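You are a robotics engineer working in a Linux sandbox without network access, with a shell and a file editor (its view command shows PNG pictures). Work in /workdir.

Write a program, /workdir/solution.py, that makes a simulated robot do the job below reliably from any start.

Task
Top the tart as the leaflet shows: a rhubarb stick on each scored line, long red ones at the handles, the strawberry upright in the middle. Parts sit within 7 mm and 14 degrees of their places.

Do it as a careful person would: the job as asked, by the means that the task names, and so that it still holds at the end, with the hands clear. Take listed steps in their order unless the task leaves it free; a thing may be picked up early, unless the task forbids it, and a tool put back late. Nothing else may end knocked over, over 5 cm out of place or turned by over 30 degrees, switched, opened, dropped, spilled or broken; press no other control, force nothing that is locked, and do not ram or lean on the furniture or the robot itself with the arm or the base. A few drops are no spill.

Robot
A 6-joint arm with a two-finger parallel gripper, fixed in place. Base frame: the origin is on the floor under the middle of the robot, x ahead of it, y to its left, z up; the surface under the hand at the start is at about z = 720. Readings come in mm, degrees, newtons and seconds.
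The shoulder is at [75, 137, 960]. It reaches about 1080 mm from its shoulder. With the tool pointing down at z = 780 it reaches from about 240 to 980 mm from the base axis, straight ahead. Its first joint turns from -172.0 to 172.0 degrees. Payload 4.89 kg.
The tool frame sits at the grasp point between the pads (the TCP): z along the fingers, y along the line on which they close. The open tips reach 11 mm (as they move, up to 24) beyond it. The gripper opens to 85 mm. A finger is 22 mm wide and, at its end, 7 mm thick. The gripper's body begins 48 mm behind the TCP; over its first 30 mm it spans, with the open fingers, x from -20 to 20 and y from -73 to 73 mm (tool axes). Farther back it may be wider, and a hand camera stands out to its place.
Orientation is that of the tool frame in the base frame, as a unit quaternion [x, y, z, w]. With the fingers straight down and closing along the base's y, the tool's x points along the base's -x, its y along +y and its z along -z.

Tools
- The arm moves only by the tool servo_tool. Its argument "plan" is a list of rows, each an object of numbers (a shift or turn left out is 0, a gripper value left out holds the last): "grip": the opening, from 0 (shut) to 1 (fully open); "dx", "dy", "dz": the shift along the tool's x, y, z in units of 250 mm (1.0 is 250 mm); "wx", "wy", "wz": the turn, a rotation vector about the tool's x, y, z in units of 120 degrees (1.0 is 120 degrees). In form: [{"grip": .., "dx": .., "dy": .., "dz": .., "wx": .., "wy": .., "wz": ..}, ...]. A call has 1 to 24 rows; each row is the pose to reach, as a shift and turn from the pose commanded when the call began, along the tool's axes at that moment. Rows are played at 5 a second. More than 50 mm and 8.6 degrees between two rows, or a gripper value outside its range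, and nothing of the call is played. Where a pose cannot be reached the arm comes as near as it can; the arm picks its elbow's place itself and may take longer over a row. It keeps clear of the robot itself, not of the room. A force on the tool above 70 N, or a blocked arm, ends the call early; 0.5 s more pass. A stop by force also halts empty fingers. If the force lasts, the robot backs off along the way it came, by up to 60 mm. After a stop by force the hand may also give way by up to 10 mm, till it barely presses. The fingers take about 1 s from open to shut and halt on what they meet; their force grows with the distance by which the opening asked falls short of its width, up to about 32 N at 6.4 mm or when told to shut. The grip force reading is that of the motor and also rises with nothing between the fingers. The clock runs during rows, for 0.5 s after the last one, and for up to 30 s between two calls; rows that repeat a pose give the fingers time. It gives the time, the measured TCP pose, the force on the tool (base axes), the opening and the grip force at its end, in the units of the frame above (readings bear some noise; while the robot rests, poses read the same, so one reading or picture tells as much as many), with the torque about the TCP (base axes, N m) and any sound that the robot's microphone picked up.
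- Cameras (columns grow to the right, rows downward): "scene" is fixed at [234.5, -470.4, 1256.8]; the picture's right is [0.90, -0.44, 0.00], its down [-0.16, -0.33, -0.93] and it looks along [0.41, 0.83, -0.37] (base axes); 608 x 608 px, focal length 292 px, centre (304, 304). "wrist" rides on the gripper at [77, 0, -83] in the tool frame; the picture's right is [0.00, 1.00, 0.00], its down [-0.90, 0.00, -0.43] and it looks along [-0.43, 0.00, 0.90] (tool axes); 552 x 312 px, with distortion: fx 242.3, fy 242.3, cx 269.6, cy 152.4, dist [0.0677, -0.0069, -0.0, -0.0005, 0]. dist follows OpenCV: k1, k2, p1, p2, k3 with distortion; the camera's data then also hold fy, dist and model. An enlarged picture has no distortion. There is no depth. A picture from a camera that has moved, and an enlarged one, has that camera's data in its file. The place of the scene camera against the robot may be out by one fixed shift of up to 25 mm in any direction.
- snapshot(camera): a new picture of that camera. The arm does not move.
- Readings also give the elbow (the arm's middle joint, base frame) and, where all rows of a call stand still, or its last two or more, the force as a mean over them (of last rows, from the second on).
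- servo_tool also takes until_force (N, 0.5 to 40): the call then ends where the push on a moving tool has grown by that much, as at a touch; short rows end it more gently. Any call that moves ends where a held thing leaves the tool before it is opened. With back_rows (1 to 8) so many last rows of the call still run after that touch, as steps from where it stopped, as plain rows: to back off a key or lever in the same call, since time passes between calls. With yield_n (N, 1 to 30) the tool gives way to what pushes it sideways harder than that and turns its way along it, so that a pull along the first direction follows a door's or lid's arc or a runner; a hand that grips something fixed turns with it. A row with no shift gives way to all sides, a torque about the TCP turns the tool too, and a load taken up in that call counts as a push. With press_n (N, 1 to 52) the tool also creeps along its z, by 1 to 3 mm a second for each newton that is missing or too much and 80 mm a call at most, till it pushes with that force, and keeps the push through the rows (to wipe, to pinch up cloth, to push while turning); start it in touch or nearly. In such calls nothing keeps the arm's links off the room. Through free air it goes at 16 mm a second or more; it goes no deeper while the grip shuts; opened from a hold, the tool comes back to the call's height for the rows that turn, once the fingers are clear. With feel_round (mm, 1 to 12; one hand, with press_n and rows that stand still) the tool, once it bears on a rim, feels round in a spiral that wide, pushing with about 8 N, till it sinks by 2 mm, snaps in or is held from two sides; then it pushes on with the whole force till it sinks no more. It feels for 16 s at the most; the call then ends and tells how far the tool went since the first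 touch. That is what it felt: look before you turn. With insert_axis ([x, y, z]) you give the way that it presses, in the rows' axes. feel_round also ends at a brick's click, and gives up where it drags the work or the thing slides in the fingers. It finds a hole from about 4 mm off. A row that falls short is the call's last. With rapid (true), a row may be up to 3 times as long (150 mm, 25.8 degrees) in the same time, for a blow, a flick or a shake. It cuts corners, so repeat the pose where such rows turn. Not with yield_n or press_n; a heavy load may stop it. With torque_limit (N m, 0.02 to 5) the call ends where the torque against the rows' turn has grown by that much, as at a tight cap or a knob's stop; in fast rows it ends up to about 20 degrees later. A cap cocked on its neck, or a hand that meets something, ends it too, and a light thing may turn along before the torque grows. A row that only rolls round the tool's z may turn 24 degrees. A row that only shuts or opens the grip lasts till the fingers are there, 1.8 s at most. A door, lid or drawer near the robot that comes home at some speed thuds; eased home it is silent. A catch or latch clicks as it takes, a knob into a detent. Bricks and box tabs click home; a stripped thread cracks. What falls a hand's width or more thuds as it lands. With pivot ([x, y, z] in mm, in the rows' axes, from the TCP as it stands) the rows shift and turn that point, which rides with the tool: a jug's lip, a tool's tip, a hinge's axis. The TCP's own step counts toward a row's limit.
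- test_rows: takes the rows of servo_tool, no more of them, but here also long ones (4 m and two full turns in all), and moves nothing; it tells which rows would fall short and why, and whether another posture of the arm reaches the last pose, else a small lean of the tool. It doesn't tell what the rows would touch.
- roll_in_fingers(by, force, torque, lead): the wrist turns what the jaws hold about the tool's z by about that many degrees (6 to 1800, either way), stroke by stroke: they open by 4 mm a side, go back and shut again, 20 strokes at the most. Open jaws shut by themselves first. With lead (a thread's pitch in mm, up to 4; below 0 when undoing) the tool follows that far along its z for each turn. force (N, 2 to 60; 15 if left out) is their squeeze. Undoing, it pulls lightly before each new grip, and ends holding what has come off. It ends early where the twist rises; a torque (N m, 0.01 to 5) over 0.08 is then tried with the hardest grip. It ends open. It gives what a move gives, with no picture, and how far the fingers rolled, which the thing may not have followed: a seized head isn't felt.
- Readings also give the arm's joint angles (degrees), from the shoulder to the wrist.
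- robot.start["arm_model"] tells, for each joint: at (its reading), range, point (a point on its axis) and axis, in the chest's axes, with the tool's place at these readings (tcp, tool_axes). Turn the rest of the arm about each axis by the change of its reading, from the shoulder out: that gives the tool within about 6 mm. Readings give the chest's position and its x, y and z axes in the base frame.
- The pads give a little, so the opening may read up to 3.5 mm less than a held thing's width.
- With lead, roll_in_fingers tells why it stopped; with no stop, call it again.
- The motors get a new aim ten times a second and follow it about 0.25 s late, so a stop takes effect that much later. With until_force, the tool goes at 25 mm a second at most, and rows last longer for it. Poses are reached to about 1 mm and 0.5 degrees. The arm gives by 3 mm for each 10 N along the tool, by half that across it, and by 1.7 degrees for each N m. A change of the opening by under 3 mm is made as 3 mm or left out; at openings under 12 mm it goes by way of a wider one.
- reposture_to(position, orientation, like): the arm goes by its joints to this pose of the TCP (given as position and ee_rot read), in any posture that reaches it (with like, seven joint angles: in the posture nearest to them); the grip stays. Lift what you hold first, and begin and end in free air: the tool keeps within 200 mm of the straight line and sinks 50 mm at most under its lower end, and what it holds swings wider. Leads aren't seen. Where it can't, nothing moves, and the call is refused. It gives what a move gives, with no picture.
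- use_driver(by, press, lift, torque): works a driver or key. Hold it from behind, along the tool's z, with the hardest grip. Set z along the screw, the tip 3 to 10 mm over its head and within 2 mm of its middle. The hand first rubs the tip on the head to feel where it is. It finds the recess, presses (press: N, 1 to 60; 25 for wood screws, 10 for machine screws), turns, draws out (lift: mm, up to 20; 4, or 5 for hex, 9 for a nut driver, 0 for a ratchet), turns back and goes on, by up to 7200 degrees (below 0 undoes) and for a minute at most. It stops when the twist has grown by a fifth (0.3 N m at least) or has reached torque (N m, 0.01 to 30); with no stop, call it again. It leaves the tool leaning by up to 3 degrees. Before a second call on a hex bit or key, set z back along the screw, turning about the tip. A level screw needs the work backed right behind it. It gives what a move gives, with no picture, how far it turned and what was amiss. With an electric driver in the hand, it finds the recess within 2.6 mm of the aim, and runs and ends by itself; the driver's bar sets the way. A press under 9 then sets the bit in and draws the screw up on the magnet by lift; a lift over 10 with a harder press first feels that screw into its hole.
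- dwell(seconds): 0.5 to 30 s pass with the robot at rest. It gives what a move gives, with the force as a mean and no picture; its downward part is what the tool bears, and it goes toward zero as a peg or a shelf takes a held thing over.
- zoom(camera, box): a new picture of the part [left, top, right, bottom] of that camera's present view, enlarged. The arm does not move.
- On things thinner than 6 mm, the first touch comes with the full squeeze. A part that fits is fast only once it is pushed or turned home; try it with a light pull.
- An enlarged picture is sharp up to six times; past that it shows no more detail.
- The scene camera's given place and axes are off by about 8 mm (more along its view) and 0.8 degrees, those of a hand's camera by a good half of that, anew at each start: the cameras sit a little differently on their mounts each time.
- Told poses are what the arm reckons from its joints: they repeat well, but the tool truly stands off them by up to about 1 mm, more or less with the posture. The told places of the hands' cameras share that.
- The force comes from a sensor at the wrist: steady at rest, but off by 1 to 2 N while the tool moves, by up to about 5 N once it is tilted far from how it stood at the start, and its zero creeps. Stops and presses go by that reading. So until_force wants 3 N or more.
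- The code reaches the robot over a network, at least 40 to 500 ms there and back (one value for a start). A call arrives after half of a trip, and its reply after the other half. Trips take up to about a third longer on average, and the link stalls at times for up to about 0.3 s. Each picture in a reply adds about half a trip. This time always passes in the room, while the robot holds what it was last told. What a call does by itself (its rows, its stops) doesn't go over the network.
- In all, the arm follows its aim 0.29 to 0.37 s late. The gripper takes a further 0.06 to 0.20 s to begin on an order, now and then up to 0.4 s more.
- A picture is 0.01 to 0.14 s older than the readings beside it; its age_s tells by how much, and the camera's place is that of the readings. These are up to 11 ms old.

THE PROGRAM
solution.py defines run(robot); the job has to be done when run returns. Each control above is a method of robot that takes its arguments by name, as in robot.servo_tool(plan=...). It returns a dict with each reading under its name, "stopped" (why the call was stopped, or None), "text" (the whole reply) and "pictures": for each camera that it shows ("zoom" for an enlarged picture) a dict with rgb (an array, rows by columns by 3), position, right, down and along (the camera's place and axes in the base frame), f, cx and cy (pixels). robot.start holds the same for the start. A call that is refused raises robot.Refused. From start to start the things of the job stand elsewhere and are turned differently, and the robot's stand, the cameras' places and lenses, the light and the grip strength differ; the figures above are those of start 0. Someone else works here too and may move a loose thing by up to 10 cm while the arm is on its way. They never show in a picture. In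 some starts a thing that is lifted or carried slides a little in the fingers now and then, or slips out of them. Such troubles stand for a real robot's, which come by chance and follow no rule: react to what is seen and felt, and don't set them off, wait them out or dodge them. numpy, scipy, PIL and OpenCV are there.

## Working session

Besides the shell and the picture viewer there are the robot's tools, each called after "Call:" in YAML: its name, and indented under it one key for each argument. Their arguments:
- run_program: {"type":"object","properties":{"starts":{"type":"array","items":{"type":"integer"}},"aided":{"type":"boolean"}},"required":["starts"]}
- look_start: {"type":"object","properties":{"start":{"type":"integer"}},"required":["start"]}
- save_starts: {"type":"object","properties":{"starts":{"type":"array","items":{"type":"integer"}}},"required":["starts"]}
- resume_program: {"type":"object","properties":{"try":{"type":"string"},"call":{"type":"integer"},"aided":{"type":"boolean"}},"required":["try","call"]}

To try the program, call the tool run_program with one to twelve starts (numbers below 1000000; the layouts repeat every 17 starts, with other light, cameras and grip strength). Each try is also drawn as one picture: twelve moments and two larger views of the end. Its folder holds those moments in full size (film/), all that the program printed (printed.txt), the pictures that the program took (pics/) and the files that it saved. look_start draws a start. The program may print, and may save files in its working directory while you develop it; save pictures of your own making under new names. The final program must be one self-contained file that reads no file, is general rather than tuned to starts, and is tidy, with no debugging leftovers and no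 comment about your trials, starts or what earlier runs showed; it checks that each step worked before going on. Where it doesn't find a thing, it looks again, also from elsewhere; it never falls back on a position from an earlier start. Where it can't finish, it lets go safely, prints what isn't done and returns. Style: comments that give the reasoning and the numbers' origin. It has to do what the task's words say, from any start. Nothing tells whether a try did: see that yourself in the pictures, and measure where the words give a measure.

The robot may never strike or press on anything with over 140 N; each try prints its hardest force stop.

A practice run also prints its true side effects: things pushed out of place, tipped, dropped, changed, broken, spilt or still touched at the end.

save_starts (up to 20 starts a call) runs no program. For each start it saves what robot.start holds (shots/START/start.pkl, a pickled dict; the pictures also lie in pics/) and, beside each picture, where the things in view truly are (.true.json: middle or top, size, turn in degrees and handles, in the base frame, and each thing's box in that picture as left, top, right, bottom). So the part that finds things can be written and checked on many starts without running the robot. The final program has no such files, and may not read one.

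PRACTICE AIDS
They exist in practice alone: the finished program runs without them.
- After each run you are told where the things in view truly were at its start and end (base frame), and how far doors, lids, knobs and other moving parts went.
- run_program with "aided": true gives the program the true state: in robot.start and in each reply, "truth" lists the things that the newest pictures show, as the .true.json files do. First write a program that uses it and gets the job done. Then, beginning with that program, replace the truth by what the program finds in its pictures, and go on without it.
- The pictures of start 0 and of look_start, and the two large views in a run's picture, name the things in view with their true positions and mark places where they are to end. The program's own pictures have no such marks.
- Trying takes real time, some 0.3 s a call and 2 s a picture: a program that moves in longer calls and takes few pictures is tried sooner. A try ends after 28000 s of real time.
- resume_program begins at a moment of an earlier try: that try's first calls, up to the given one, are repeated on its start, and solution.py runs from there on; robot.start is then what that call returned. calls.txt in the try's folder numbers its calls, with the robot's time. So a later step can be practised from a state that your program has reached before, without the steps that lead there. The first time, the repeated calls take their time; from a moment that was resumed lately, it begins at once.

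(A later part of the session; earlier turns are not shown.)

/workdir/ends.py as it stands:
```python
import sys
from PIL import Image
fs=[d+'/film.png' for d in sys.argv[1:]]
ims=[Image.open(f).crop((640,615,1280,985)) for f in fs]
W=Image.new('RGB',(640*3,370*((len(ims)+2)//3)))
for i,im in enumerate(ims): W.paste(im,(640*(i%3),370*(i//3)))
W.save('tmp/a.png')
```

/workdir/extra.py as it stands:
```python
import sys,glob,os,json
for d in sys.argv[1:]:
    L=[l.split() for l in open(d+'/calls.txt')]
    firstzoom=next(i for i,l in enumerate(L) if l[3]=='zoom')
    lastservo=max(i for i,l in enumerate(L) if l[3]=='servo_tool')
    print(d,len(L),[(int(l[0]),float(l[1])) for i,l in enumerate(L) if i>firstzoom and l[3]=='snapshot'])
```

View /workdir/tmp/a.png

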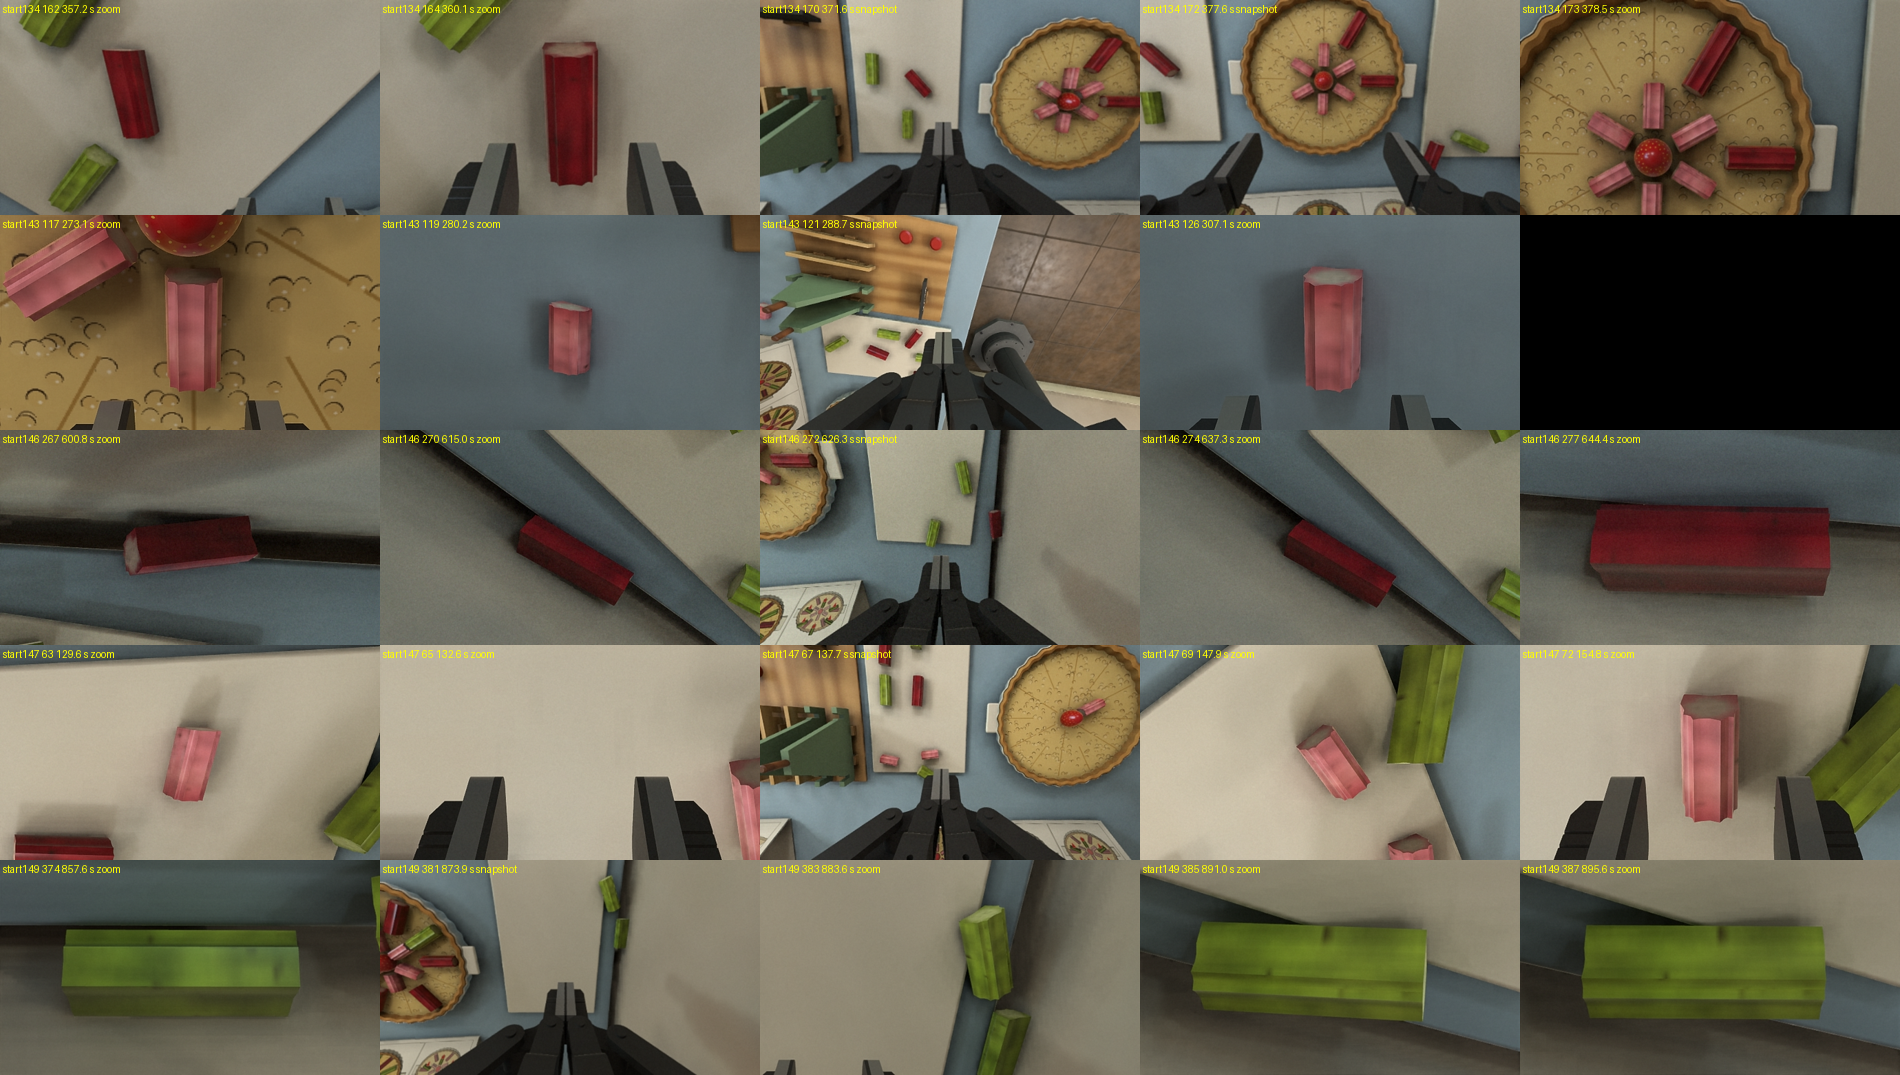

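Call:
run_program:
  starts: [137,138,140,144,135,129,166,128,130,122,119,160]

```text
start 137: the program ran to its end; ended at 756 s after 329 calls; force stops 0; side effects: none; picture: runs/046_start137/film.png
truly, at the start (base frame, mm): long red rhubarb stick middle [419.0, 695.0, 736.0], turned 51.0 degrees; long green rhubarb stick middle [185.0, 706.0, 728.0], turned 49.0 degrees; long red rhubarb stick middle [512.0, 268.0, 728.0], turned -137.0 degrees; long green rhubarb stick middle [357.0, 709.0, 736.0], turned 99.0 degrees; long red rhubarb stick middle [344.0, 817.0, 736.0], turned -34.0 degrees; long green rhubarb stick middle [775.0, 320.0, 736.0], turned 147.0 degrees; long red rhubarb stick middle [723.0, 342.0, 736.0], turned 43.0 degrees; long green rhubarb stick middle [271.0, 709.0, 736.0], turned 45.0 degrees; long red rhubarb stick middle [701.0, 251.0, 736.0], turned 12.0 degrees; long green rhubarb stick middle [631.0, 223.0, 735.0], turned -153.0 degrees; long red rhubarb stick middle [357.0, 602.0, 736.0], turned 177.0 degrees; long green rhubarb stick middle [769.0, 397.0, 736.0], turned 122.0 degrees; short pink rhubarb stick middle [301.0, 494.0, 728.0], turned 15.0 degrees; short pink rhubarb stick middle [666.0, 410.0, 736.0], turned -117.0 degrees; short pink rhubarb stick middle [754.0, 490.0, 736.0], turned 21.0 degrees; short pink rhubarb stick middle [850.0, 384.0, 736.0], turned 162.0 degrees
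truly, at the end (base frame, mm): long red rhubarb stick middle [451.0, 495.0, 750.0], turned 15.0 degrees; long green rhubarb stick middle [508.0, 597.0, 750.0], turned 105.0 degrees; long red rhubarb stick middle [509.0, 436.0, 750.0], turned -105.0 degrees; long green rhubarb stick middle [449.0, 537.0, 750.0], turned 165.0 degrees; long red rhubarb stick middle [551.0, 597.0, 750.0], turned -106.0 degrees; long green rhubarb stick middle [611.0, 495.0, 750.0], turned 165.0 degrees; long red rhubarb stick middle [589.0, 457.0, 750.0], turned -45.0 degrees; long green rhubarb stick middle [588.0, 576.0, 750.0], turned 45.0 degrees; long red rhubarb stick middle [611.0, 538.0, 750.0], turned 15.0 degrees; long green rhubarb stick middle [472.0, 458.0, 750.0], turned -135.0 degrees; long red rhubarb stick middle [473.0, 574.0, 750.0], turned 135.0 degrees; long green rhubarb stick middle [551.0, 437.0, 750.0], turned -75.0 degrees; short pink rhubarb stick middle [495.0, 526.0, 750.0], turned -15.0 degrees; short pink rhubarb stick middle [504.0, 490.0, 750.0], turned -136.0 degrees; short pink rhubarb stick middle [539.0, 481.0, 750.0], turned 105.0 degrees; short pink rhubarb stick middle [556.0, 543.0, 750.0], turned 45.0 degrees
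The tart is topped.

start 138: the program ran to its end; ended at 913 s after 360 calls; force stops 0; side effects: none; picture: runs/046_start138/film.png
truly, at the start (base frame, mm): long red rhubarb stick middle [453.0, 659.0, 736.0], turned -65.0 degrees; long green rhubarb stick middle [168.0, 533.0, 733.0], turned -70.0 degrees; long red rhubarb stick middle [525.0, 221.0, 732.0], turned -164.0 degrees; long green rhubarb stick middle [382.0, 682.0, 736.0], turned 40.0 degrees; long red rhubarb stick middle [382.0, 751.0, 736.0], turned -129.0 degrees; long green rhubarb stick middle [728.0, 184.0, 736.0], turned 43.0 degrees; long red rhubarb stick middle [688.0, 224.0, 736.0], turned 40.0 degrees; long green rhubarb stick middle [263.0, 648.0, 736.0], turned 98.0 degrees; long red rhubarb stick middle [661.0, 117.0, 736.0], turned 53.0 degrees; long green rhubarb stick middle [621.0, 157.0, 736.0], turned 42.0 degrees; long red rhubarb stick middle [336.0, 602.0, 736.0], turned 149.0 degrees; long green rhubarb stick middle [736.0, 298.0, 736.0], turned -150.0 degrees; short pink rhubarb stick middle [287.0, 458.0, 736.0], turned -137.0 degrees; short pink rhubarb stick middle [613.0, 291.0, 733.0], turned 68.0 degrees; short pink rhubarb stick middle [792.0, 389.0, 728.0], turned -45.0 degrees; short pink rhubarb stick middle [827.0, 292.0, 736.0], turned -123.0 degrees
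truly, at the end (base frame, mm): long red rhubarb stick middle [471.0, 504.0, 750.0], turned -45.0 degrees; long green rhubarb stick middle [509.0, 526.0, 750.0], turned -75.0 degrees; long red rhubarb stick middle [509.0, 366.0, 750.0], turned -105.0 degrees; long green rhubarb stick middle [451.0, 467.0, 750.0], turned -15.0 degrees; long red rhubarb stick middle [551.0, 527.0, 750.0], turned -105.0 degrees; long green rhubarb stick middle [611.0, 424.0, 750.0], turned -15.0 degrees; long red rhubarb stick middle [589.0, 387.0, 750.0], turned -45.0 degrees; long green rhubarb stick middle [589.0, 505.0, 750.0], turned 45.0 degrees; long red rhubarb stick middle [611.0, 467.0, 750.0], turned 15.0 degrees; long green rhubarb stick middle [551.0, 366.0, 750.0], turned 105.0 degrees; long red rhubarb stick middle [450.0, 423.0, 750.0], turned -165.0 degrees; long green rhubarb stick middle [472.0, 388.0, 750.0], turned -135.0 degrees; short pink rhubarb stick middle [496.0, 455.0, 750.0], turned 165.0 degrees; short pink rhubarb stick middle [505.0, 420.0, 750.0], turned 45.0 degrees; short pink rhubarb stick middle [557.0, 472.0, 750.0], turned 45.0 degrees; short pink rhubarb stick middle [541.0, 408.0, 750.0], turned 106.0 degrees
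The tart is topped.

start 140: the program ran to its end; ended at 799 s after 331 calls; force stops 0; side effects: none; picture: runs/046_start140/film.png
truly, at the start (base frame, mm): long red rhubarb stick middle [444.0, 777.0, 736.0], turned 107.0 degrees; long green rhubarb stick middle [154.0, 751.0, 728.0], turned 42.0 degrees; long red rhubarb stick middle [534.0, 320.0, 736.0], turned 13.0 degrees; long green rhubarb stick middle [396.0, 825.0, 736.0], turned 33.0 degrees; long red rhubarb stick middle [377.0, 892.0, 736.0], turned 84.0 degrees; long green rhubarb stick middle [714.0, 303.0, 736.0], turned -44.0 degrees; long red rhubarb stick middle [673.0, 385.0, 736.0], turned 94.0 degrees; long green rhubarb stick middle [315.0, 813.0, 736.0], turned 75.0 degrees; long red rhubarb stick middle [673.0, 269.0, 736.0], turned 91.0 degrees; long green rhubarb stick middle [614.0, 309.0, 736.0], turned 58.0 degrees; long red rhubarb stick middle [396.0, 709.0, 736.0], turned -81.0 degrees; long green rhubarb stick middle [772.0, 448.0, 736.0], turned -45.0 degrees; short pink rhubarb stick middle [317.0, 672.0, 736.0], turned 175.0 degrees; short pink rhubarb stick middle [609.0, 402.0, 736.0], turned 20.0 degrees; short pink rhubarb stick middle [759.0, 522.0, 734.0], turned -137.0 degrees; short pink rhubarb stick middle [840.0, 414.0, 736.0], turned 46.0 degrees
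truly, at the end (base frame, mm): long red rhubarb stick middle [451.0, 565.0, 750.0], turned -165.0 degrees; long green rhubarb stick middle [508.0, 667.0, 750.0], turned 105.0 degrees; long red rhubarb stick middle [509.0, 507.0, 750.0], turned 75.0 degrees; long green rhubarb stick middle [451.0, 608.0, 750.0], turned -15.0 degrees; long red rhubarb stick middle [551.0, 667.0, 750.0], turned 75.0 degrees; long green rhubarb stick middle [610.0, 565.0, 750.0], turned 165.0 degrees; long red rhubarb stick middle [588.0, 529.0, 750.0], turned 136.0 degrees; long green rhubarb stick middle [588.0, 645.0, 750.0], turned 45.0 degrees; long red rhubarb stick middle [611.0, 607.0, 750.0], turned -165.0 degrees; long green rhubarb stick middle [472.0, 530.0, 750.0], turned 45.0 degrees; long red rhubarb stick middle [472.0, 645.0, 750.0], turned -46.0 degrees; long green rhubarb stick middle [552.0, 508.0, 750.0], turned -75.0 degrees; short pink rhubarb stick middle [496.0, 596.0, 750.0], turned 165.0 degrees; short pink rhubarb stick middle [505.0, 561.0, 750.0], turned 45.0 degrees; short pink rhubarb stick middle [540.0, 550.0, 750.0], turned -75.0 degrees; short pink rhubarb stick middle [566.0, 577.0, 750.0], turned -15.0 degrees
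The tart is topped.

start 144: the program ran to its end; ended at 936 s after 397 calls; force stops 0; side effects: none; picture: runs/046_start144/film.png
truly, at the start (base frame, mm): long red rhubarb stick middle [356.0, 751.0, 736.0], turned -21.0 degrees; long green rhubarb stick middle [139.0, 680.0, 736.0], turned -45.0 degrees; long red rhubarb stick middle [512.0, 286.0, 736.0], turned 114.0 degrees; long green rhubarb stick middle [369.0, 850.0, 734.0], turned 1.0 degrees; long red rhubarb stick middle [302.0, 821.0, 736.0], turned 50.0 degrees; long green rhubarb stick middle [661.0, 268.0, 736.0], turned 87.0 degrees; long red rhubarb stick middle [642.0, 330.0, 736.0], turned 38.0 degrees; long green rhubarb stick middle [196.0, 777.0, 735.0], turned -109.0 degrees; long red rhubarb stick middle [611.0, 223.0, 736.0], turned 51.0 degrees; long green rhubarb stick middle [572.0, 265.0, 736.0], turned 40.0 degrees; long red rhubarb stick middle [317.0, 729.0, 736.0], turned 130.0 degrees; long green rhubarb stick middle [711.0, 395.0, 736.0], turned 43.0 degrees; short pink rhubarb stick middle [249.0, 670.0, 736.0], turned 162.0 degrees; short pink rhubarb stick middle [583.0, 349.0, 736.0], turned -124.0 degrees; short pink rhubarb stick middle [742.0, 457.0, 735.0], turned -155.0 degrees; short pink rhubarb stick middle [834.0, 422.0, 728.0], turned 176.0 degrees
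truly, at the end (base frame, mm): long red rhubarb stick middle [437.0, 610.0, 750.0], turned -45.0 degrees; long green rhubarb stick middle [473.0, 633.0, 750.0], turned -76.0 degrees; long red rhubarb stick middle [416.0, 532.0, 750.0], turned -165.0 degrees; long green rhubarb stick middle [416.0, 574.0, 750.0], turned -15.0 degrees; long red rhubarb stick middle [575.0, 574.0, 750.0], turned 15.0 degrees; long green rhubarb stick middle [576.0, 531.0, 750.0], turned -15.0 degrees; long red rhubarb stick middle [472.0, 472.0, 750.0], turned 75.0 degrees; long green rhubarb stick middle [554.0, 611.0, 750.0], turned -135.0 degrees; long red rhubarb stick middle [554.0, 493.0, 750.0], turned 135.0 degrees; long green rhubarb stick middle [436.0, 495.0, 750.0], turned 45.0 degrees; long red rhubarb stick middle [515.0, 632.0, 750.0], turned 75.0 degrees; long green rhubarb stick middle [515.0, 473.0, 750.0], turned 106.0 degrees; short pink rhubarb stick middle [460.0, 562.0, 750.0], turned 165.0 degrees; short pink rhubarb stick middle [469.0, 526.0, 750.0], turned -135.0 degrees; short pink rhubarb stick middle [505.0, 515.0, 750.0], turned -75.0 degrees; short pink rhubarb stick middle [486.0, 587.0, 750.0], turned 105.0 degrees
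The tart is topped.

start 135: the program ran to its end; ended at 807 s after 346 calls; force stops 0; side effects: none; picture: runs/046_start135/film.png
truly, at the start (base frame, mm): long red rhubarb stick middle [425.0, 669.0, 736.0], turned -120.0 degrees; long green rhubarb stick middle [123.0, 597.0, 733.0], turned 23.0 degrees; long red rhubarb stick middle [540.0, 215.0, 736.0], turned 85.0 degrees; long green rhubarb stick middle [397.0, 753.0, 736.0], turned -88.0 degrees; long red rhubarb stick middle [314.0, 794.0, 736.0], turned 179.0 degrees; long green rhubarb stick middle [711.0, 267.0, 736.0], turned -49.0 degrees; long red rhubarb stick middle [632.0, 264.0, 736.0], turned 15.0 degrees; long green rhubarb stick middle [271.0, 710.0, 736.0], turned 11.0 degrees; long red rhubarb stick middle [632.0, 162.0, 736.0], turned 55.0 degrees; long green rhubarb stick middle [591.0, 200.0, 736.0], turned 44.0 degrees; long red rhubarb stick middle [300.0, 589.0, 736.0], turned -49.0 degrees; long green rhubarb stick middle [743.0, 377.0, 736.0], turned -175.0 degrees; short pink rhubarb stick middle [256.0, 502.0, 736.0], turned -166.0 degrees; short pink rhubarb stick middle [683.0, 344.0, 736.0], turned 9.0 degrees; short pink rhubarb stick middle [670.0, 417.0, 736.0], turned 49.0 degrees; short pink rhubarb stick middle [761.0, 301.0, 736.0], turned 45.0 degrees
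truly, at the end (base frame, mm): long red rhubarb stick middle [436.0, 540.0, 750.0], turned -45.0 degrees; long green rhubarb stick middle [473.0, 561.0, 750.0], turned 105.0 degrees; long red rhubarb stick middle [474.0, 402.0, 750.0], turned 75.0 degrees; long green rhubarb stick middle [553.0, 540.0, 750.0], turned -135.0 degrees; long red rhubarb stick middle [516.0, 560.0, 750.0], turned 75.0 degrees; long green rhubarb stick middle [576.0, 460.0, 750.0], turned -15.0 degrees; long red rhubarb stick middle [554.0, 422.0, 750.0], turned -45.0 degrees; long green rhubarb stick middle [416.0, 502.0, 750.0], turned -15.0 degrees; long red rhubarb stick middle [575.0, 502.0, 750.0], turned 15.0 degrees; long green rhubarb stick middle [437.0, 422.0, 750.0], turned 45.0 degrees; long red rhubarb stick middle [416.0, 460.0, 750.0], turned 15.0 degrees; long green rhubarb stick middle [516.0, 400.0, 750.0], turned 105.0 degrees; short pink rhubarb stick middle [458.0, 491.0, 750.0], turned 165.0 degrees; short pink rhubarb stick middle [505.0, 445.0, 750.0], turned -75.0 degrees; short pink rhubarb stick middle [468.0, 455.0, 750.0], turned 45.0 degrees; short pink rhubarb stick middle [531.0, 472.0, 750.0], turned -14.0 degrees
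The tart is topped.

start 129: the program ran to its end; ended at 1076 s after 427 calls; force stops 0; side effects: none; picture: runs/046_start129/film.png
truly, at the start (base frame, mm): long red rhubarb stick middle [601.0, 710.0, 728.0], turned 141.0 degrees; long green rhubarb stick middle [195.0, 577.0, 728.0], turned 127.0 degrees; long red rhubarb stick middle [558.0, 227.0, 728.0], turned 20.0 degrees; long green rhubarb stick middle [458.0, 766.0, 736.0], turned 30.0 degrees; long red rhubarb stick middle [367.0, 841.0, 728.0], turned 55.0 degrees; long green rhubarb stick middle [810.0, 272.0, 736.0], turned 42.0 degrees; long red rhubarb stick middle [733.0, 318.0, 736.0], turned 72.0 degrees; long green rhubarb stick middle [349.0, 739.0, 736.0], turned -122.0 degrees; long red rhubarb stick middle [741.0, 206.0, 736.0], turned 52.0 degrees; long green rhubarb stick middle [646.0, 225.0, 735.0], turned 16.0 degrees; long red rhubarb stick middle [399.0, 609.0, 736.0], turned 166.0 degrees; long green rhubarb stick middle [825.0, 362.0, 736.0], turned -132.0 degrees; short pink rhubarb stick middle [351.0, 449.0, 728.0], turned 147.0 degrees; short pink rhubarb stick middle [786.0, 440.0, 736.0], turned 147.0 degrees; short pink rhubarb stick middle [891.0, 365.0, 736.0], turned -163.0 degrees; short pink rhubarb stick middle [342.0, 654.0, 736.0], turned 41.0 degrees
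truly, at the end (base frame, mm): long red rhubarb stick middle [645.0, 501.0, 750.0], turned -165.0 degrees; long green rhubarb stick middle [543.0, 560.0, 750.0], turned 105.0 degrees; long red rhubarb stick middle [486.0, 460.0, 750.0], turned 15.0 degrees; long green rhubarb stick middle [624.0, 540.0, 750.0], turned 44.0 degrees; long red rhubarb stick middle [587.0, 561.0, 750.0], turned 75.0 degrees; long green rhubarb stick middle [646.0, 459.0, 750.0], turned -15.0 degrees; long red rhubarb stick middle [544.0, 402.0, 750.0], turned 75.0 degrees; long green rhubarb stick middle [487.0, 503.0, 750.0], turned 165.0 degrees; long red rhubarb stick middle [624.0, 422.0, 750.0], turned 135.0 degrees; long green rhubarb stick middle [507.0, 423.0, 750.0], turned 45.0 degrees; long red rhubarb stick middle [508.0, 539.0, 750.0], turned 135.0 degrees; long green rhubarb stick middle [587.0, 401.0, 750.0], turned -75.0 degrees; short pink rhubarb stick middle [531.0, 492.0, 750.0], turned 165.0 degrees; short pink rhubarb stick middle [539.0, 456.0, 750.0], turned -135.0 degrees; short pink rhubarb stick middle [576.0, 445.0, 750.0], turned 105.0 degrees; short pink rhubarb stick middle [557.0, 515.0, 750.0], turned 105.0 degrees
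The tart is topped.

start 166: the program ran to its end; ended at 1140 s after 458 calls; force stops 0; side effects: none; picture: runs/046_start166/film.png
truly, at the start (base frame, mm): long red rhubarb stick middle [386.0, 812.0, 736.0], turned 50.0 degrees; long green rhubarb stick middle [120.0, 776.0, 734.0], turned -110.0 degrees; long red rhubarb stick middle [469.0, 344.0, 736.0], turned -18.0 degrees; long green rhubarb stick middle [316.0, 825.0, 736.0], turned 35.0 degrees; long red rhubarb stick middle [347.0, 910.0, 732.0], turned 16.0 degrees; long green rhubarb stick middle [689.0, 343.0, 736.0], turned -50.0 degrees; long red rhubarb stick middle [656.0, 406.0, 736.0], turned -166.0 degrees; long green rhubarb stick middle [147.0, 839.0, 727.0], turned -135.0 degrees; long red rhubarb stick middle [590.0, 258.0, 736.0], turned 53.0 degrees; long green rhubarb stick middle [544.0, 319.0, 736.0], turned 54.0 degrees; long red rhubarb stick middle [286.0, 718.0, 736.0], turned 51.0 degrees; long green rhubarb stick middle [730.0, 487.0, 733.0], turned -17.0 degrees; short pink rhubarb stick middle [312.0, 650.0, 728.0], turned -124.0 degrees; short pink rhubarb stick middle [576.0, 395.0, 736.0], turned -167.0 degrees; short pink rhubarb stick middle [679.0, 530.0, 735.0], turned -11.0 degrees; short pink rhubarb stick middle [741.0, 417.0, 736.0], turned 134.0 degrees
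truly, at the end (base frame, mm): long red rhubarb stick middle [381.0, 566.0, 750.0], turned 16.0 degrees; long green rhubarb stick middle [517.0, 646.0, 750.0], turned -135.0 degrees; long red rhubarb stick middle [439.0, 507.0, 750.0], turned -105.0 degrees; long green rhubarb stick middle [380.0, 608.0, 750.0], turned -15.0 degrees; long red rhubarb stick middle [480.0, 668.0, 750.0], turned 75.0 degrees; long green rhubarb stick middle [481.0, 507.0, 750.0], turned 105.0 degrees; long red rhubarb stick middle [520.0, 529.0, 750.0], turned 135.0 degrees; long green rhubarb stick middle [437.0, 666.0, 750.0], turned -75.0 degrees; long red rhubarb stick middle [539.0, 610.0, 750.0], turned 16.0 degrees; long green rhubarb stick middle [402.0, 528.0, 750.0], turned 45.0 degrees; long red rhubarb stick middle [400.0, 644.0, 750.0], turned 136.0 degrees; long green rhubarb stick middle [538.0, 567.0, 750.0], turned -15.0 degrees; short pink rhubarb stick middle [424.0, 596.0, 750.0], turned -15.0 degrees; short pink rhubarb stick middle [434.0, 561.0, 750.0], turned -134.0 degrees; short pink rhubarb stick middle [469.0, 551.0, 750.0], turned -74.0 degrees; short pink rhubarb stick middle [497.0, 578.0, 750.0], turned 165.0 degrees
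The tart is topped.

start 128: the program ran to its end; ended at 891 s after 353 calls; force stops 0; side effects: none; picture: runs/046_start128/film.png
truly, at the start (base frame, mm): long green rhubarb stick middle [63.0, 693.0, 736.0], turned 77.0 degrees; long red rhubarb stick middle [405.0, 329.0, 728.0], turned -171.0 degrees; long green rhubarb stick middle [262.0, 767.0, 736.0], turned 36.0 degrees; long green rhubarb stick middle [621.0, 304.0, 736.0], turned 45.0 degrees; long red rhubarb stick middle [559.0, 339.0, 736.0], turned -92.0 degrees; long green rhubarb stick middle [123.0, 728.0, 736.0], turned 139.0 degrees; long red rhubarb stick middle [580.0, 248.0, 736.0], turned -36.0 degrees; long green rhubarb stick middle [502.0, 185.0, 728.0], turned -4.0 degrees; long red rhubarb stick middle [258.0, 641.0, 736.0], turned 43.0 degrees; long green rhubarb stick middle [672.0, 436.0, 736.0], turned -38.0 degrees; short pink rhubarb stick middle [199.0, 585.0, 736.0], turned 96.0 degrees; short pink rhubarb stick middle [560.0, 423.0, 736.0], turned 153.0 degrees; short pink rhubarb stick middle [602.0, 451.0, 736.0], turned 52.0 degrees; short pink rhubarb stick middle [729.0, 398.0, 736.0], turned 161.0 degrees; short pink rhubarb stick middle [207.0, 734.0, 736.0], turned -76.0 degrees; short pink rhubarb stick middle [84.0, 610.0, 736.0], turned -39.0 degrees
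truly, at the end (base frame, mm): long red rhubarb stick middle [345.0, 531.0, 750.0], turned -165.0 degrees; long green rhubarb stick middle [402.0, 632.0, 750.0], turned 105.0 degrees; long red rhubarb stick middle [402.0, 473.0, 750.0], turned -105.0 degrees; long green rhubarb stick middle [345.0, 574.0, 750.0], turned -15.0 degrees; long red rhubarb stick middle [504.0, 573.0, 750.0], turned -165.0 degrees; long green rhubarb stick middle [504.0, 531.0, 750.0], turned -15.0 degrees; long red rhubarb stick middle [483.0, 493.0, 750.0], turned -46.0 degrees; long green rhubarb stick middle [481.0, 611.0, 750.0], turned 45.0 degrees; long red rhubarb stick middle [446.0, 630.0, 750.0], turned -105.0 degrees; long green rhubarb stick middle [445.0, 473.0, 750.0], turned 105.0 degrees; long red rhubarb stick middle [367.0, 610.0, 750.0], turned -46.0 degrees; long green rhubarb stick middle [366.0, 495.0, 750.0], turned 45.0 degrees; short pink rhubarb stick middle [388.0, 562.0, 750.0], turned 165.0 degrees; short pink rhubarb stick middle [398.0, 526.0, 750.0], turned -136.0 degrees; short pink rhubarb stick middle [433.0, 516.0, 750.0], turned 105.0 degrees; short pink rhubarb stick middle [459.0, 543.0, 750.0], turned 165.0 degrees
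The tart is topped.

start 130: the program ran to its end; ended at 935 s after 383 calls; force stops 0; side effects: none; picture: runs/046_start130/film.png
truly, at the start (base frame, mm): long red rhubarb stick middle [383.0, 676.0, 736.0], turned 57.0 degrees; long green rhubarb stick middle [140.0, 572.0, 736.0], turned 14.0 degrees; long red rhubarb stick middle [448.0, 302.0, 728.0], turned 115.0 degrees; long green rhubarb stick middle [342.0, 732.0, 736.0], turned -1.0 degrees; long red rhubarb stick middle [269.0, 754.0, 736.0], turned 25.0 degrees; long green rhubarb stick middle [693.0, 219.0, 736.0], turned 43.0 degrees; long red rhubarb stick middle [652.0, 260.0, 736.0], turned 40.0 degrees; long green rhubarb stick middle [155.0, 654.0, 733.0], turned -153.0 degrees; long red rhubarb stick middle [643.0, 175.0, 736.0], turned 38.0 degrees; long green rhubarb stick middle [585.0, 192.0, 736.0], turned 42.0 degrees; long red rhubarb stick middle [337.0, 628.0, 736.0], turned -117.0 degrees; long green rhubarb stick middle [750.0, 388.0, 735.0], turned 100.0 degrees; short pink rhubarb stick middle [218.0, 447.0, 728.0], turned 132.0 degrees; short pink rhubarb stick middle [596.0, 285.0, 736.0], turned 10.0 degrees; short pink rhubarb stick middle [663.0, 335.0, 736.0], turned 130.0 degrees; short pink rhubarb stick middle [783.0, 310.0, 736.0], turned 123.0 degrees
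truly, at the end (base frame, mm): long red rhubarb stick middle [553.0, 424.0, 750.0], turned 135.0 degrees; long green rhubarb stick middle [554.0, 539.0, 750.0], turned 45.0 degrees; long red rhubarb stick middle [414.0, 459.0, 750.0], turned -165.0 degrees; long green rhubarb stick middle [416.0, 502.0, 750.0], turned -15.0 degrees; long red rhubarb stick middle [575.0, 501.0, 750.0], turned 15.0 degrees; long green rhubarb stick middle [575.0, 460.0, 750.0], turned -15.0 degrees; long red rhubarb stick middle [474.0, 401.0, 750.0], turned 76.0 degrees; long green rhubarb stick middle [474.0, 561.0, 750.0], turned -75.0 degrees; long red rhubarb stick middle [518.0, 561.0, 750.0], turned 75.0 degrees; long green rhubarb stick middle [438.0, 423.0, 750.0], turned 45.0 degrees; long red rhubarb stick middle [436.0, 540.0, 750.0], turned -45.0 degrees; long green rhubarb stick middle [516.0, 402.0, 750.0], turned 106.0 degrees; short pink rhubarb stick middle [504.0, 445.0, 750.0], turned 105.0 degrees; short pink rhubarb stick middle [460.0, 490.0, 750.0], turned -15.0 degrees; short pink rhubarb stick middle [470.0, 455.0, 750.0], turned -136.0 degrees; short pink rhubarb stick middle [531.0, 471.0, 750.0], turned 164.0 degrees
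The tart is topped.

start 122: the program ran to its end; ended at 827 s after 374 calls; force stops 0; side effects: none; picture: runs/046_start122/film.png
truly, at the start (base frame, mm): long red rhubarb stick middle [447.0, 683.0, 736.0], turned 39.0 degrees; long green rhubarb stick middle [145.0, 692.0, 728.0], turned 36.0 degrees; long red rhubarb stick middle [563.0, 270.0, 736.0], turned -69.0 degrees; long green rhubarb stick middle [445.0, 758.0, 732.0], turned -92.0 degrees; long red rhubarb stick middle [347.0, 811.0, 736.0], turned 157.0 degrees; long green rhubarb stick middle [728.0, 255.0, 736.0], turned 43.0 degrees; long red rhubarb stick middle [688.0, 295.0, 736.0], turned 40.0 degrees; long green rhubarb stick middle [245.0, 676.0, 736.0], turned -139.0 degrees; long red rhubarb stick middle [661.0, 188.0, 736.0], turned 53.0 degrees; long green rhubarb stick middle [621.0, 228.0, 736.0], turned 42.0 degrees; long red rhubarb stick middle [308.0, 606.0, 736.0], turned 27.0 degrees; long green rhubarb stick middle [824.0, 401.0, 731.0], turned 149.0 degrees; short pink rhubarb stick middle [235.0, 545.0, 736.0], turned -120.0 degrees; short pink rhubarb stick middle [642.0, 317.0, 736.0], turned 4.0 degrees; short pink rhubarb stick middle [660.0, 371.0, 736.0], turned -167.0 degrees; short pink rhubarb stick middle [795.0, 322.0, 736.0], turned 43.0 degrees
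truly, at the end (base frame, mm): long red rhubarb stick middle [473.0, 574.0, 750.0], turned -45.0 degrees; long green rhubarb stick middle [509.0, 596.0, 750.0], turned 105.0 degrees; long red rhubarb stick middle [508.0, 436.0, 750.0], turned -105.0 degrees; long green rhubarb stick middle [589.0, 574.0, 750.0], turned -135.0 degrees; long red rhubarb stick middle [551.0, 597.0, 750.0], turned 75.0 degrees; long green rhubarb stick middle [551.0, 437.0, 750.0], turned 105.0 degrees; long red rhubarb stick middle [588.0, 457.0, 750.0], turned 136.0 degrees; long green rhubarb stick middle [451.0, 537.0, 750.0], turned 165.0 degrees; long red rhubarb stick middle [612.0, 537.0, 750.0], turned 15.0 degrees; long green rhubarb stick middle [471.0, 458.0, 750.0], turned 45.0 degrees; long red rhubarb stick middle [450.0, 495.0, 750.0], turned 15.0 degrees; long green rhubarb stick middle [610.0, 495.0, 750.0], turned 165.0 degrees; short pink rhubarb stick middle [556.0, 543.0, 750.0], turned -135.0 degrees; short pink rhubarb stick middle [505.0, 491.0, 750.0], turned 45.0 degrees; short pink rhubarb stick middle [496.0, 525.0, 750.0], turned 165.0 degrees; short pink rhubarb stick middle [540.0, 482.0, 750.0], turned 104.0 degrees
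The tart is topped.

start 119: the program ran to its end; ended at 830 s after 352 calls; force stops 0; side effects: none; picture: runs/046_start119/film.png
truly, at the start (base frame, mm): long red rhubarb stick middle [416.0, 630.0, 736.0], turned 51.0 degrees; long green rhubarb stick middle [210.0, 614.0, 736.0], turned 162.0 degrees; long red rhubarb stick middle [532.0, 148.0, 733.0], turned 32.0 degrees; long green rhubarb stick middle [496.0, 735.0, 728.0], turned 134.0 degrees; long red rhubarb stick middle [420.0, 785.0, 728.0], turned -34.0 degrees; long green rhubarb stick middle [737.0, 173.0, 736.0], turned 78.0 degrees; long red rhubarb stick middle [703.0, 212.0, 736.0], turned -137.0 degrees; long green rhubarb stick middle [238.0, 675.0, 734.0], turned -22.0 degrees; long red rhubarb stick middle [615.0, 46.0, 728.0], turned 143.0 degrees; long green rhubarb stick middle [637.0, 159.0, 736.0], turned -141.0 degrees; long red rhubarb stick middle [349.0, 563.0, 736.0], turned 52.0 degrees; long green rhubarb stick middle [793.0, 283.0, 736.0], turned -22.0 degrees; short pink rhubarb stick middle [319.0, 487.0, 736.0], turned -172.0 degrees; short pink rhubarb stick middle [640.0, 250.0, 736.0], turned 85.0 degrees; short pink rhubarb stick middle [732.0, 332.0, 736.0], turned 72.0 degrees; short pink rhubarb stick middle [791.0, 220.0, 736.0], turned -37.0 degrees
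truly, at the end (base frame, mm): long red rhubarb stick middle [472.0, 505.0, 750.0], turned 135.0 degrees; long green rhubarb stick middle [509.0, 525.0, 750.0], turned -75.0 degrees; long red rhubarb stick middle [510.0, 365.0, 750.0], turned 75.0 degrees; long green rhubarb stick middle [451.0, 467.0, 750.0], turned 165.0 degrees; long red rhubarb stick middle [610.0, 467.0, 750.0], turned 15.0 degrees; long green rhubarb stick middle [611.0, 424.0, 750.0], turned 165.0 degrees; long red rhubarb stick middle [588.0, 386.0, 750.0], turned 135.0 degrees; long green rhubarb stick middle [590.0, 503.0, 750.0], turned -135.0 degrees; long red rhubarb stick middle [553.0, 526.0, 750.0], turned -105.0 degrees; long green rhubarb stick middle [472.0, 387.0, 750.0], turned -135.0 degrees; long red rhubarb stick middle [452.0, 424.0, 750.0], turned 15.0 degrees; long green rhubarb stick middle [551.0, 365.0, 750.0], turned -75.0 degrees; short pink rhubarb stick middle [495.0, 455.0, 750.0], turned 165.0 degrees; short pink rhubarb stick middle [502.0, 419.0, 750.0], turned 45.0 degrees; short pink rhubarb stick middle [541.0, 410.0, 750.0], turned -75.0 degrees; short pink rhubarb stick middle [566.0, 436.0, 750.0], turned 165.0 degrees
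The tart is topped.

start 160: the program ran to its end; ended at 817 s after 333 calls; force stops 0; side effects: none; picture: runs/046_start160/film.png
truly, at the start (base frame, mm): long red rhubarb stick middle [487.0, 623.0, 736.0], turned 140.0 degrees; long green rhubarb stick middle [220.0, 561.0, 736.0], turned 113.0 degrees; long red rhubarb stick middle [616.0, 162.0, 736.0], turned 53.0 degrees; long green rhubarb stick middle [411.0, 635.0, 736.0], turned 36.0 degrees; long red rhubarb stick middle [370.0, 699.0, 736.0], turned 147.0 degrees; long green rhubarb stick middle [763.0, 149.0, 736.0], turned 43.0 degrees; long red rhubarb stick middle [740.0, 207.0, 736.0], turned -155.0 degrees; long green rhubarb stick middle [311.0, 663.0, 736.0], turned 24.0 degrees; long red rhubarb stick middle [721.0, 109.0, 736.0], turned -72.0 degrees; long green rhubarb stick middle [656.0, 122.0, 736.0], turned 42.0 degrees; long red rhubarb stick middle [435.0, 512.0, 732.0], turned 39.0 degrees; long green rhubarb stick middle [815.0, 267.0, 736.0], turned 86.0 degrees; short pink rhubarb stick middle [643.0, 239.0, 736.0], turned 147.0 degrees; short pink rhubarb stick middle [716.0, 284.0, 736.0], turned -121.0 degrees; short pink rhubarb stick middle [955.0, 325.0, 728.0], turned 120.0 degrees; strawberry middle [460.0, 255.0, 734.0], turned 109.0 degrees
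truly, at the end (base frame, mm): long red rhubarb stick middle [508.0, 468.0, 750.0], turned 135.0 degrees; long green rhubarb stick middle [545.0, 488.0, 750.0], turned -75.0 degrees; long red rhubarb stick middle [544.0, 330.0, 750.0], turned 75.0 degrees; long green rhubarb stick middle [487.0, 432.0, 750.0], turned -15.0 degrees; long red rhubarb stick middle [587.0, 492.0, 750.0], turned 76.0 degrees; long green rhubarb stick middle [645.0, 390.0, 750.0], turned 165.0 degrees; long red rhubarb stick middle [625.0, 351.0, 750.0], turned 135.0 degrees; long green rhubarb stick middle [624.0, 469.0, 750.0], turned 45.0 degrees; long red rhubarb stick middle [647.0, 433.0, 750.0], turned 15.0 degrees; long green rhubarb stick middle [508.0, 353.0, 750.0], turned 45.0 degrees; long red rhubarb stick middle [486.0, 389.0, 750.0], turned 15.0 degrees; long green rhubarb stick middle [588.0, 331.0, 750.0], turned 105.0 degrees; short pink rhubarb stick middle [530.0, 421.0, 750.0], turned 165.0 degrees; short pink rhubarb stick middle [540.0, 385.0, 750.0], turned -135.0 degrees; short pink rhubarb stick middle [575.0, 375.0, 750.0], turned -75.0 degrees; short pink rhubarb stick middle [557.0, 446.0, 750.0], turned -75.0 degrees
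The tart is topped.
```

```bash
cd /workdir && cmp solution.py tmp/final_045.py && cmp solution.py runs/046_start160/solution.py && echo same && python3 extra.py runs/046_* ; python3 ends.py runs/046_start137 runs/046_start138 runs/046_start140 runs/046_start144 runs/046_start135 runs/046_start129 && cp tmp/a.png tmp/e046_1.png && python3 ends.py runs/046_start166 runs/046_start128 runs/046_start130 runs/046_start122 runs/046_start119 runs/046_start160 && cp tmp/a.png tmp/e046_2.png
```

```text
same
runs/046_start119 352 [(344, 824.0), (351, 829.6)]
runs/046_start122 374 [(366, 820.4), (373, 826.3)]
runs/046_start128 353 [(42, 117.7), (260, 652.1), (264, 666.8), (347, 883.5), (353, 890.9)]
runs/046_start129 427 [(42, 116.6), (164, 428.8), (421, 1068.0), (427, 1075.8)]
runs/046_start130 383 [(78, 195.9), (198, 493.3), (375, 926.2), (382, 933.6)]
runs/046_start135 346 [(161, 375.8), (338, 798.4), (345, 805.8)]
runs/046_start137 329 [(323, 750.0), (329, 755.9)]
runs/046_start138 360 [(45, 123.8), (46, 124.3), (354, 904.9), (360, 912.7)]
runs/046_start140 331 [(323, 790.4), (330, 797.7)]
runs/046_start144 397 [(45, 98.2), (46, 98.3), (48, 101.3), (162, 386.9), (243, 572.0), (391, 929.9), (397, 936.1)]
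runs/046_start160 333 [(117, 302.1), (314, 789.5), (320, 796.9), (327, 809.8), (333, 817.1)]
runs/046_start166 458 [(450, 1131.3), (457, 1139.1)]
```

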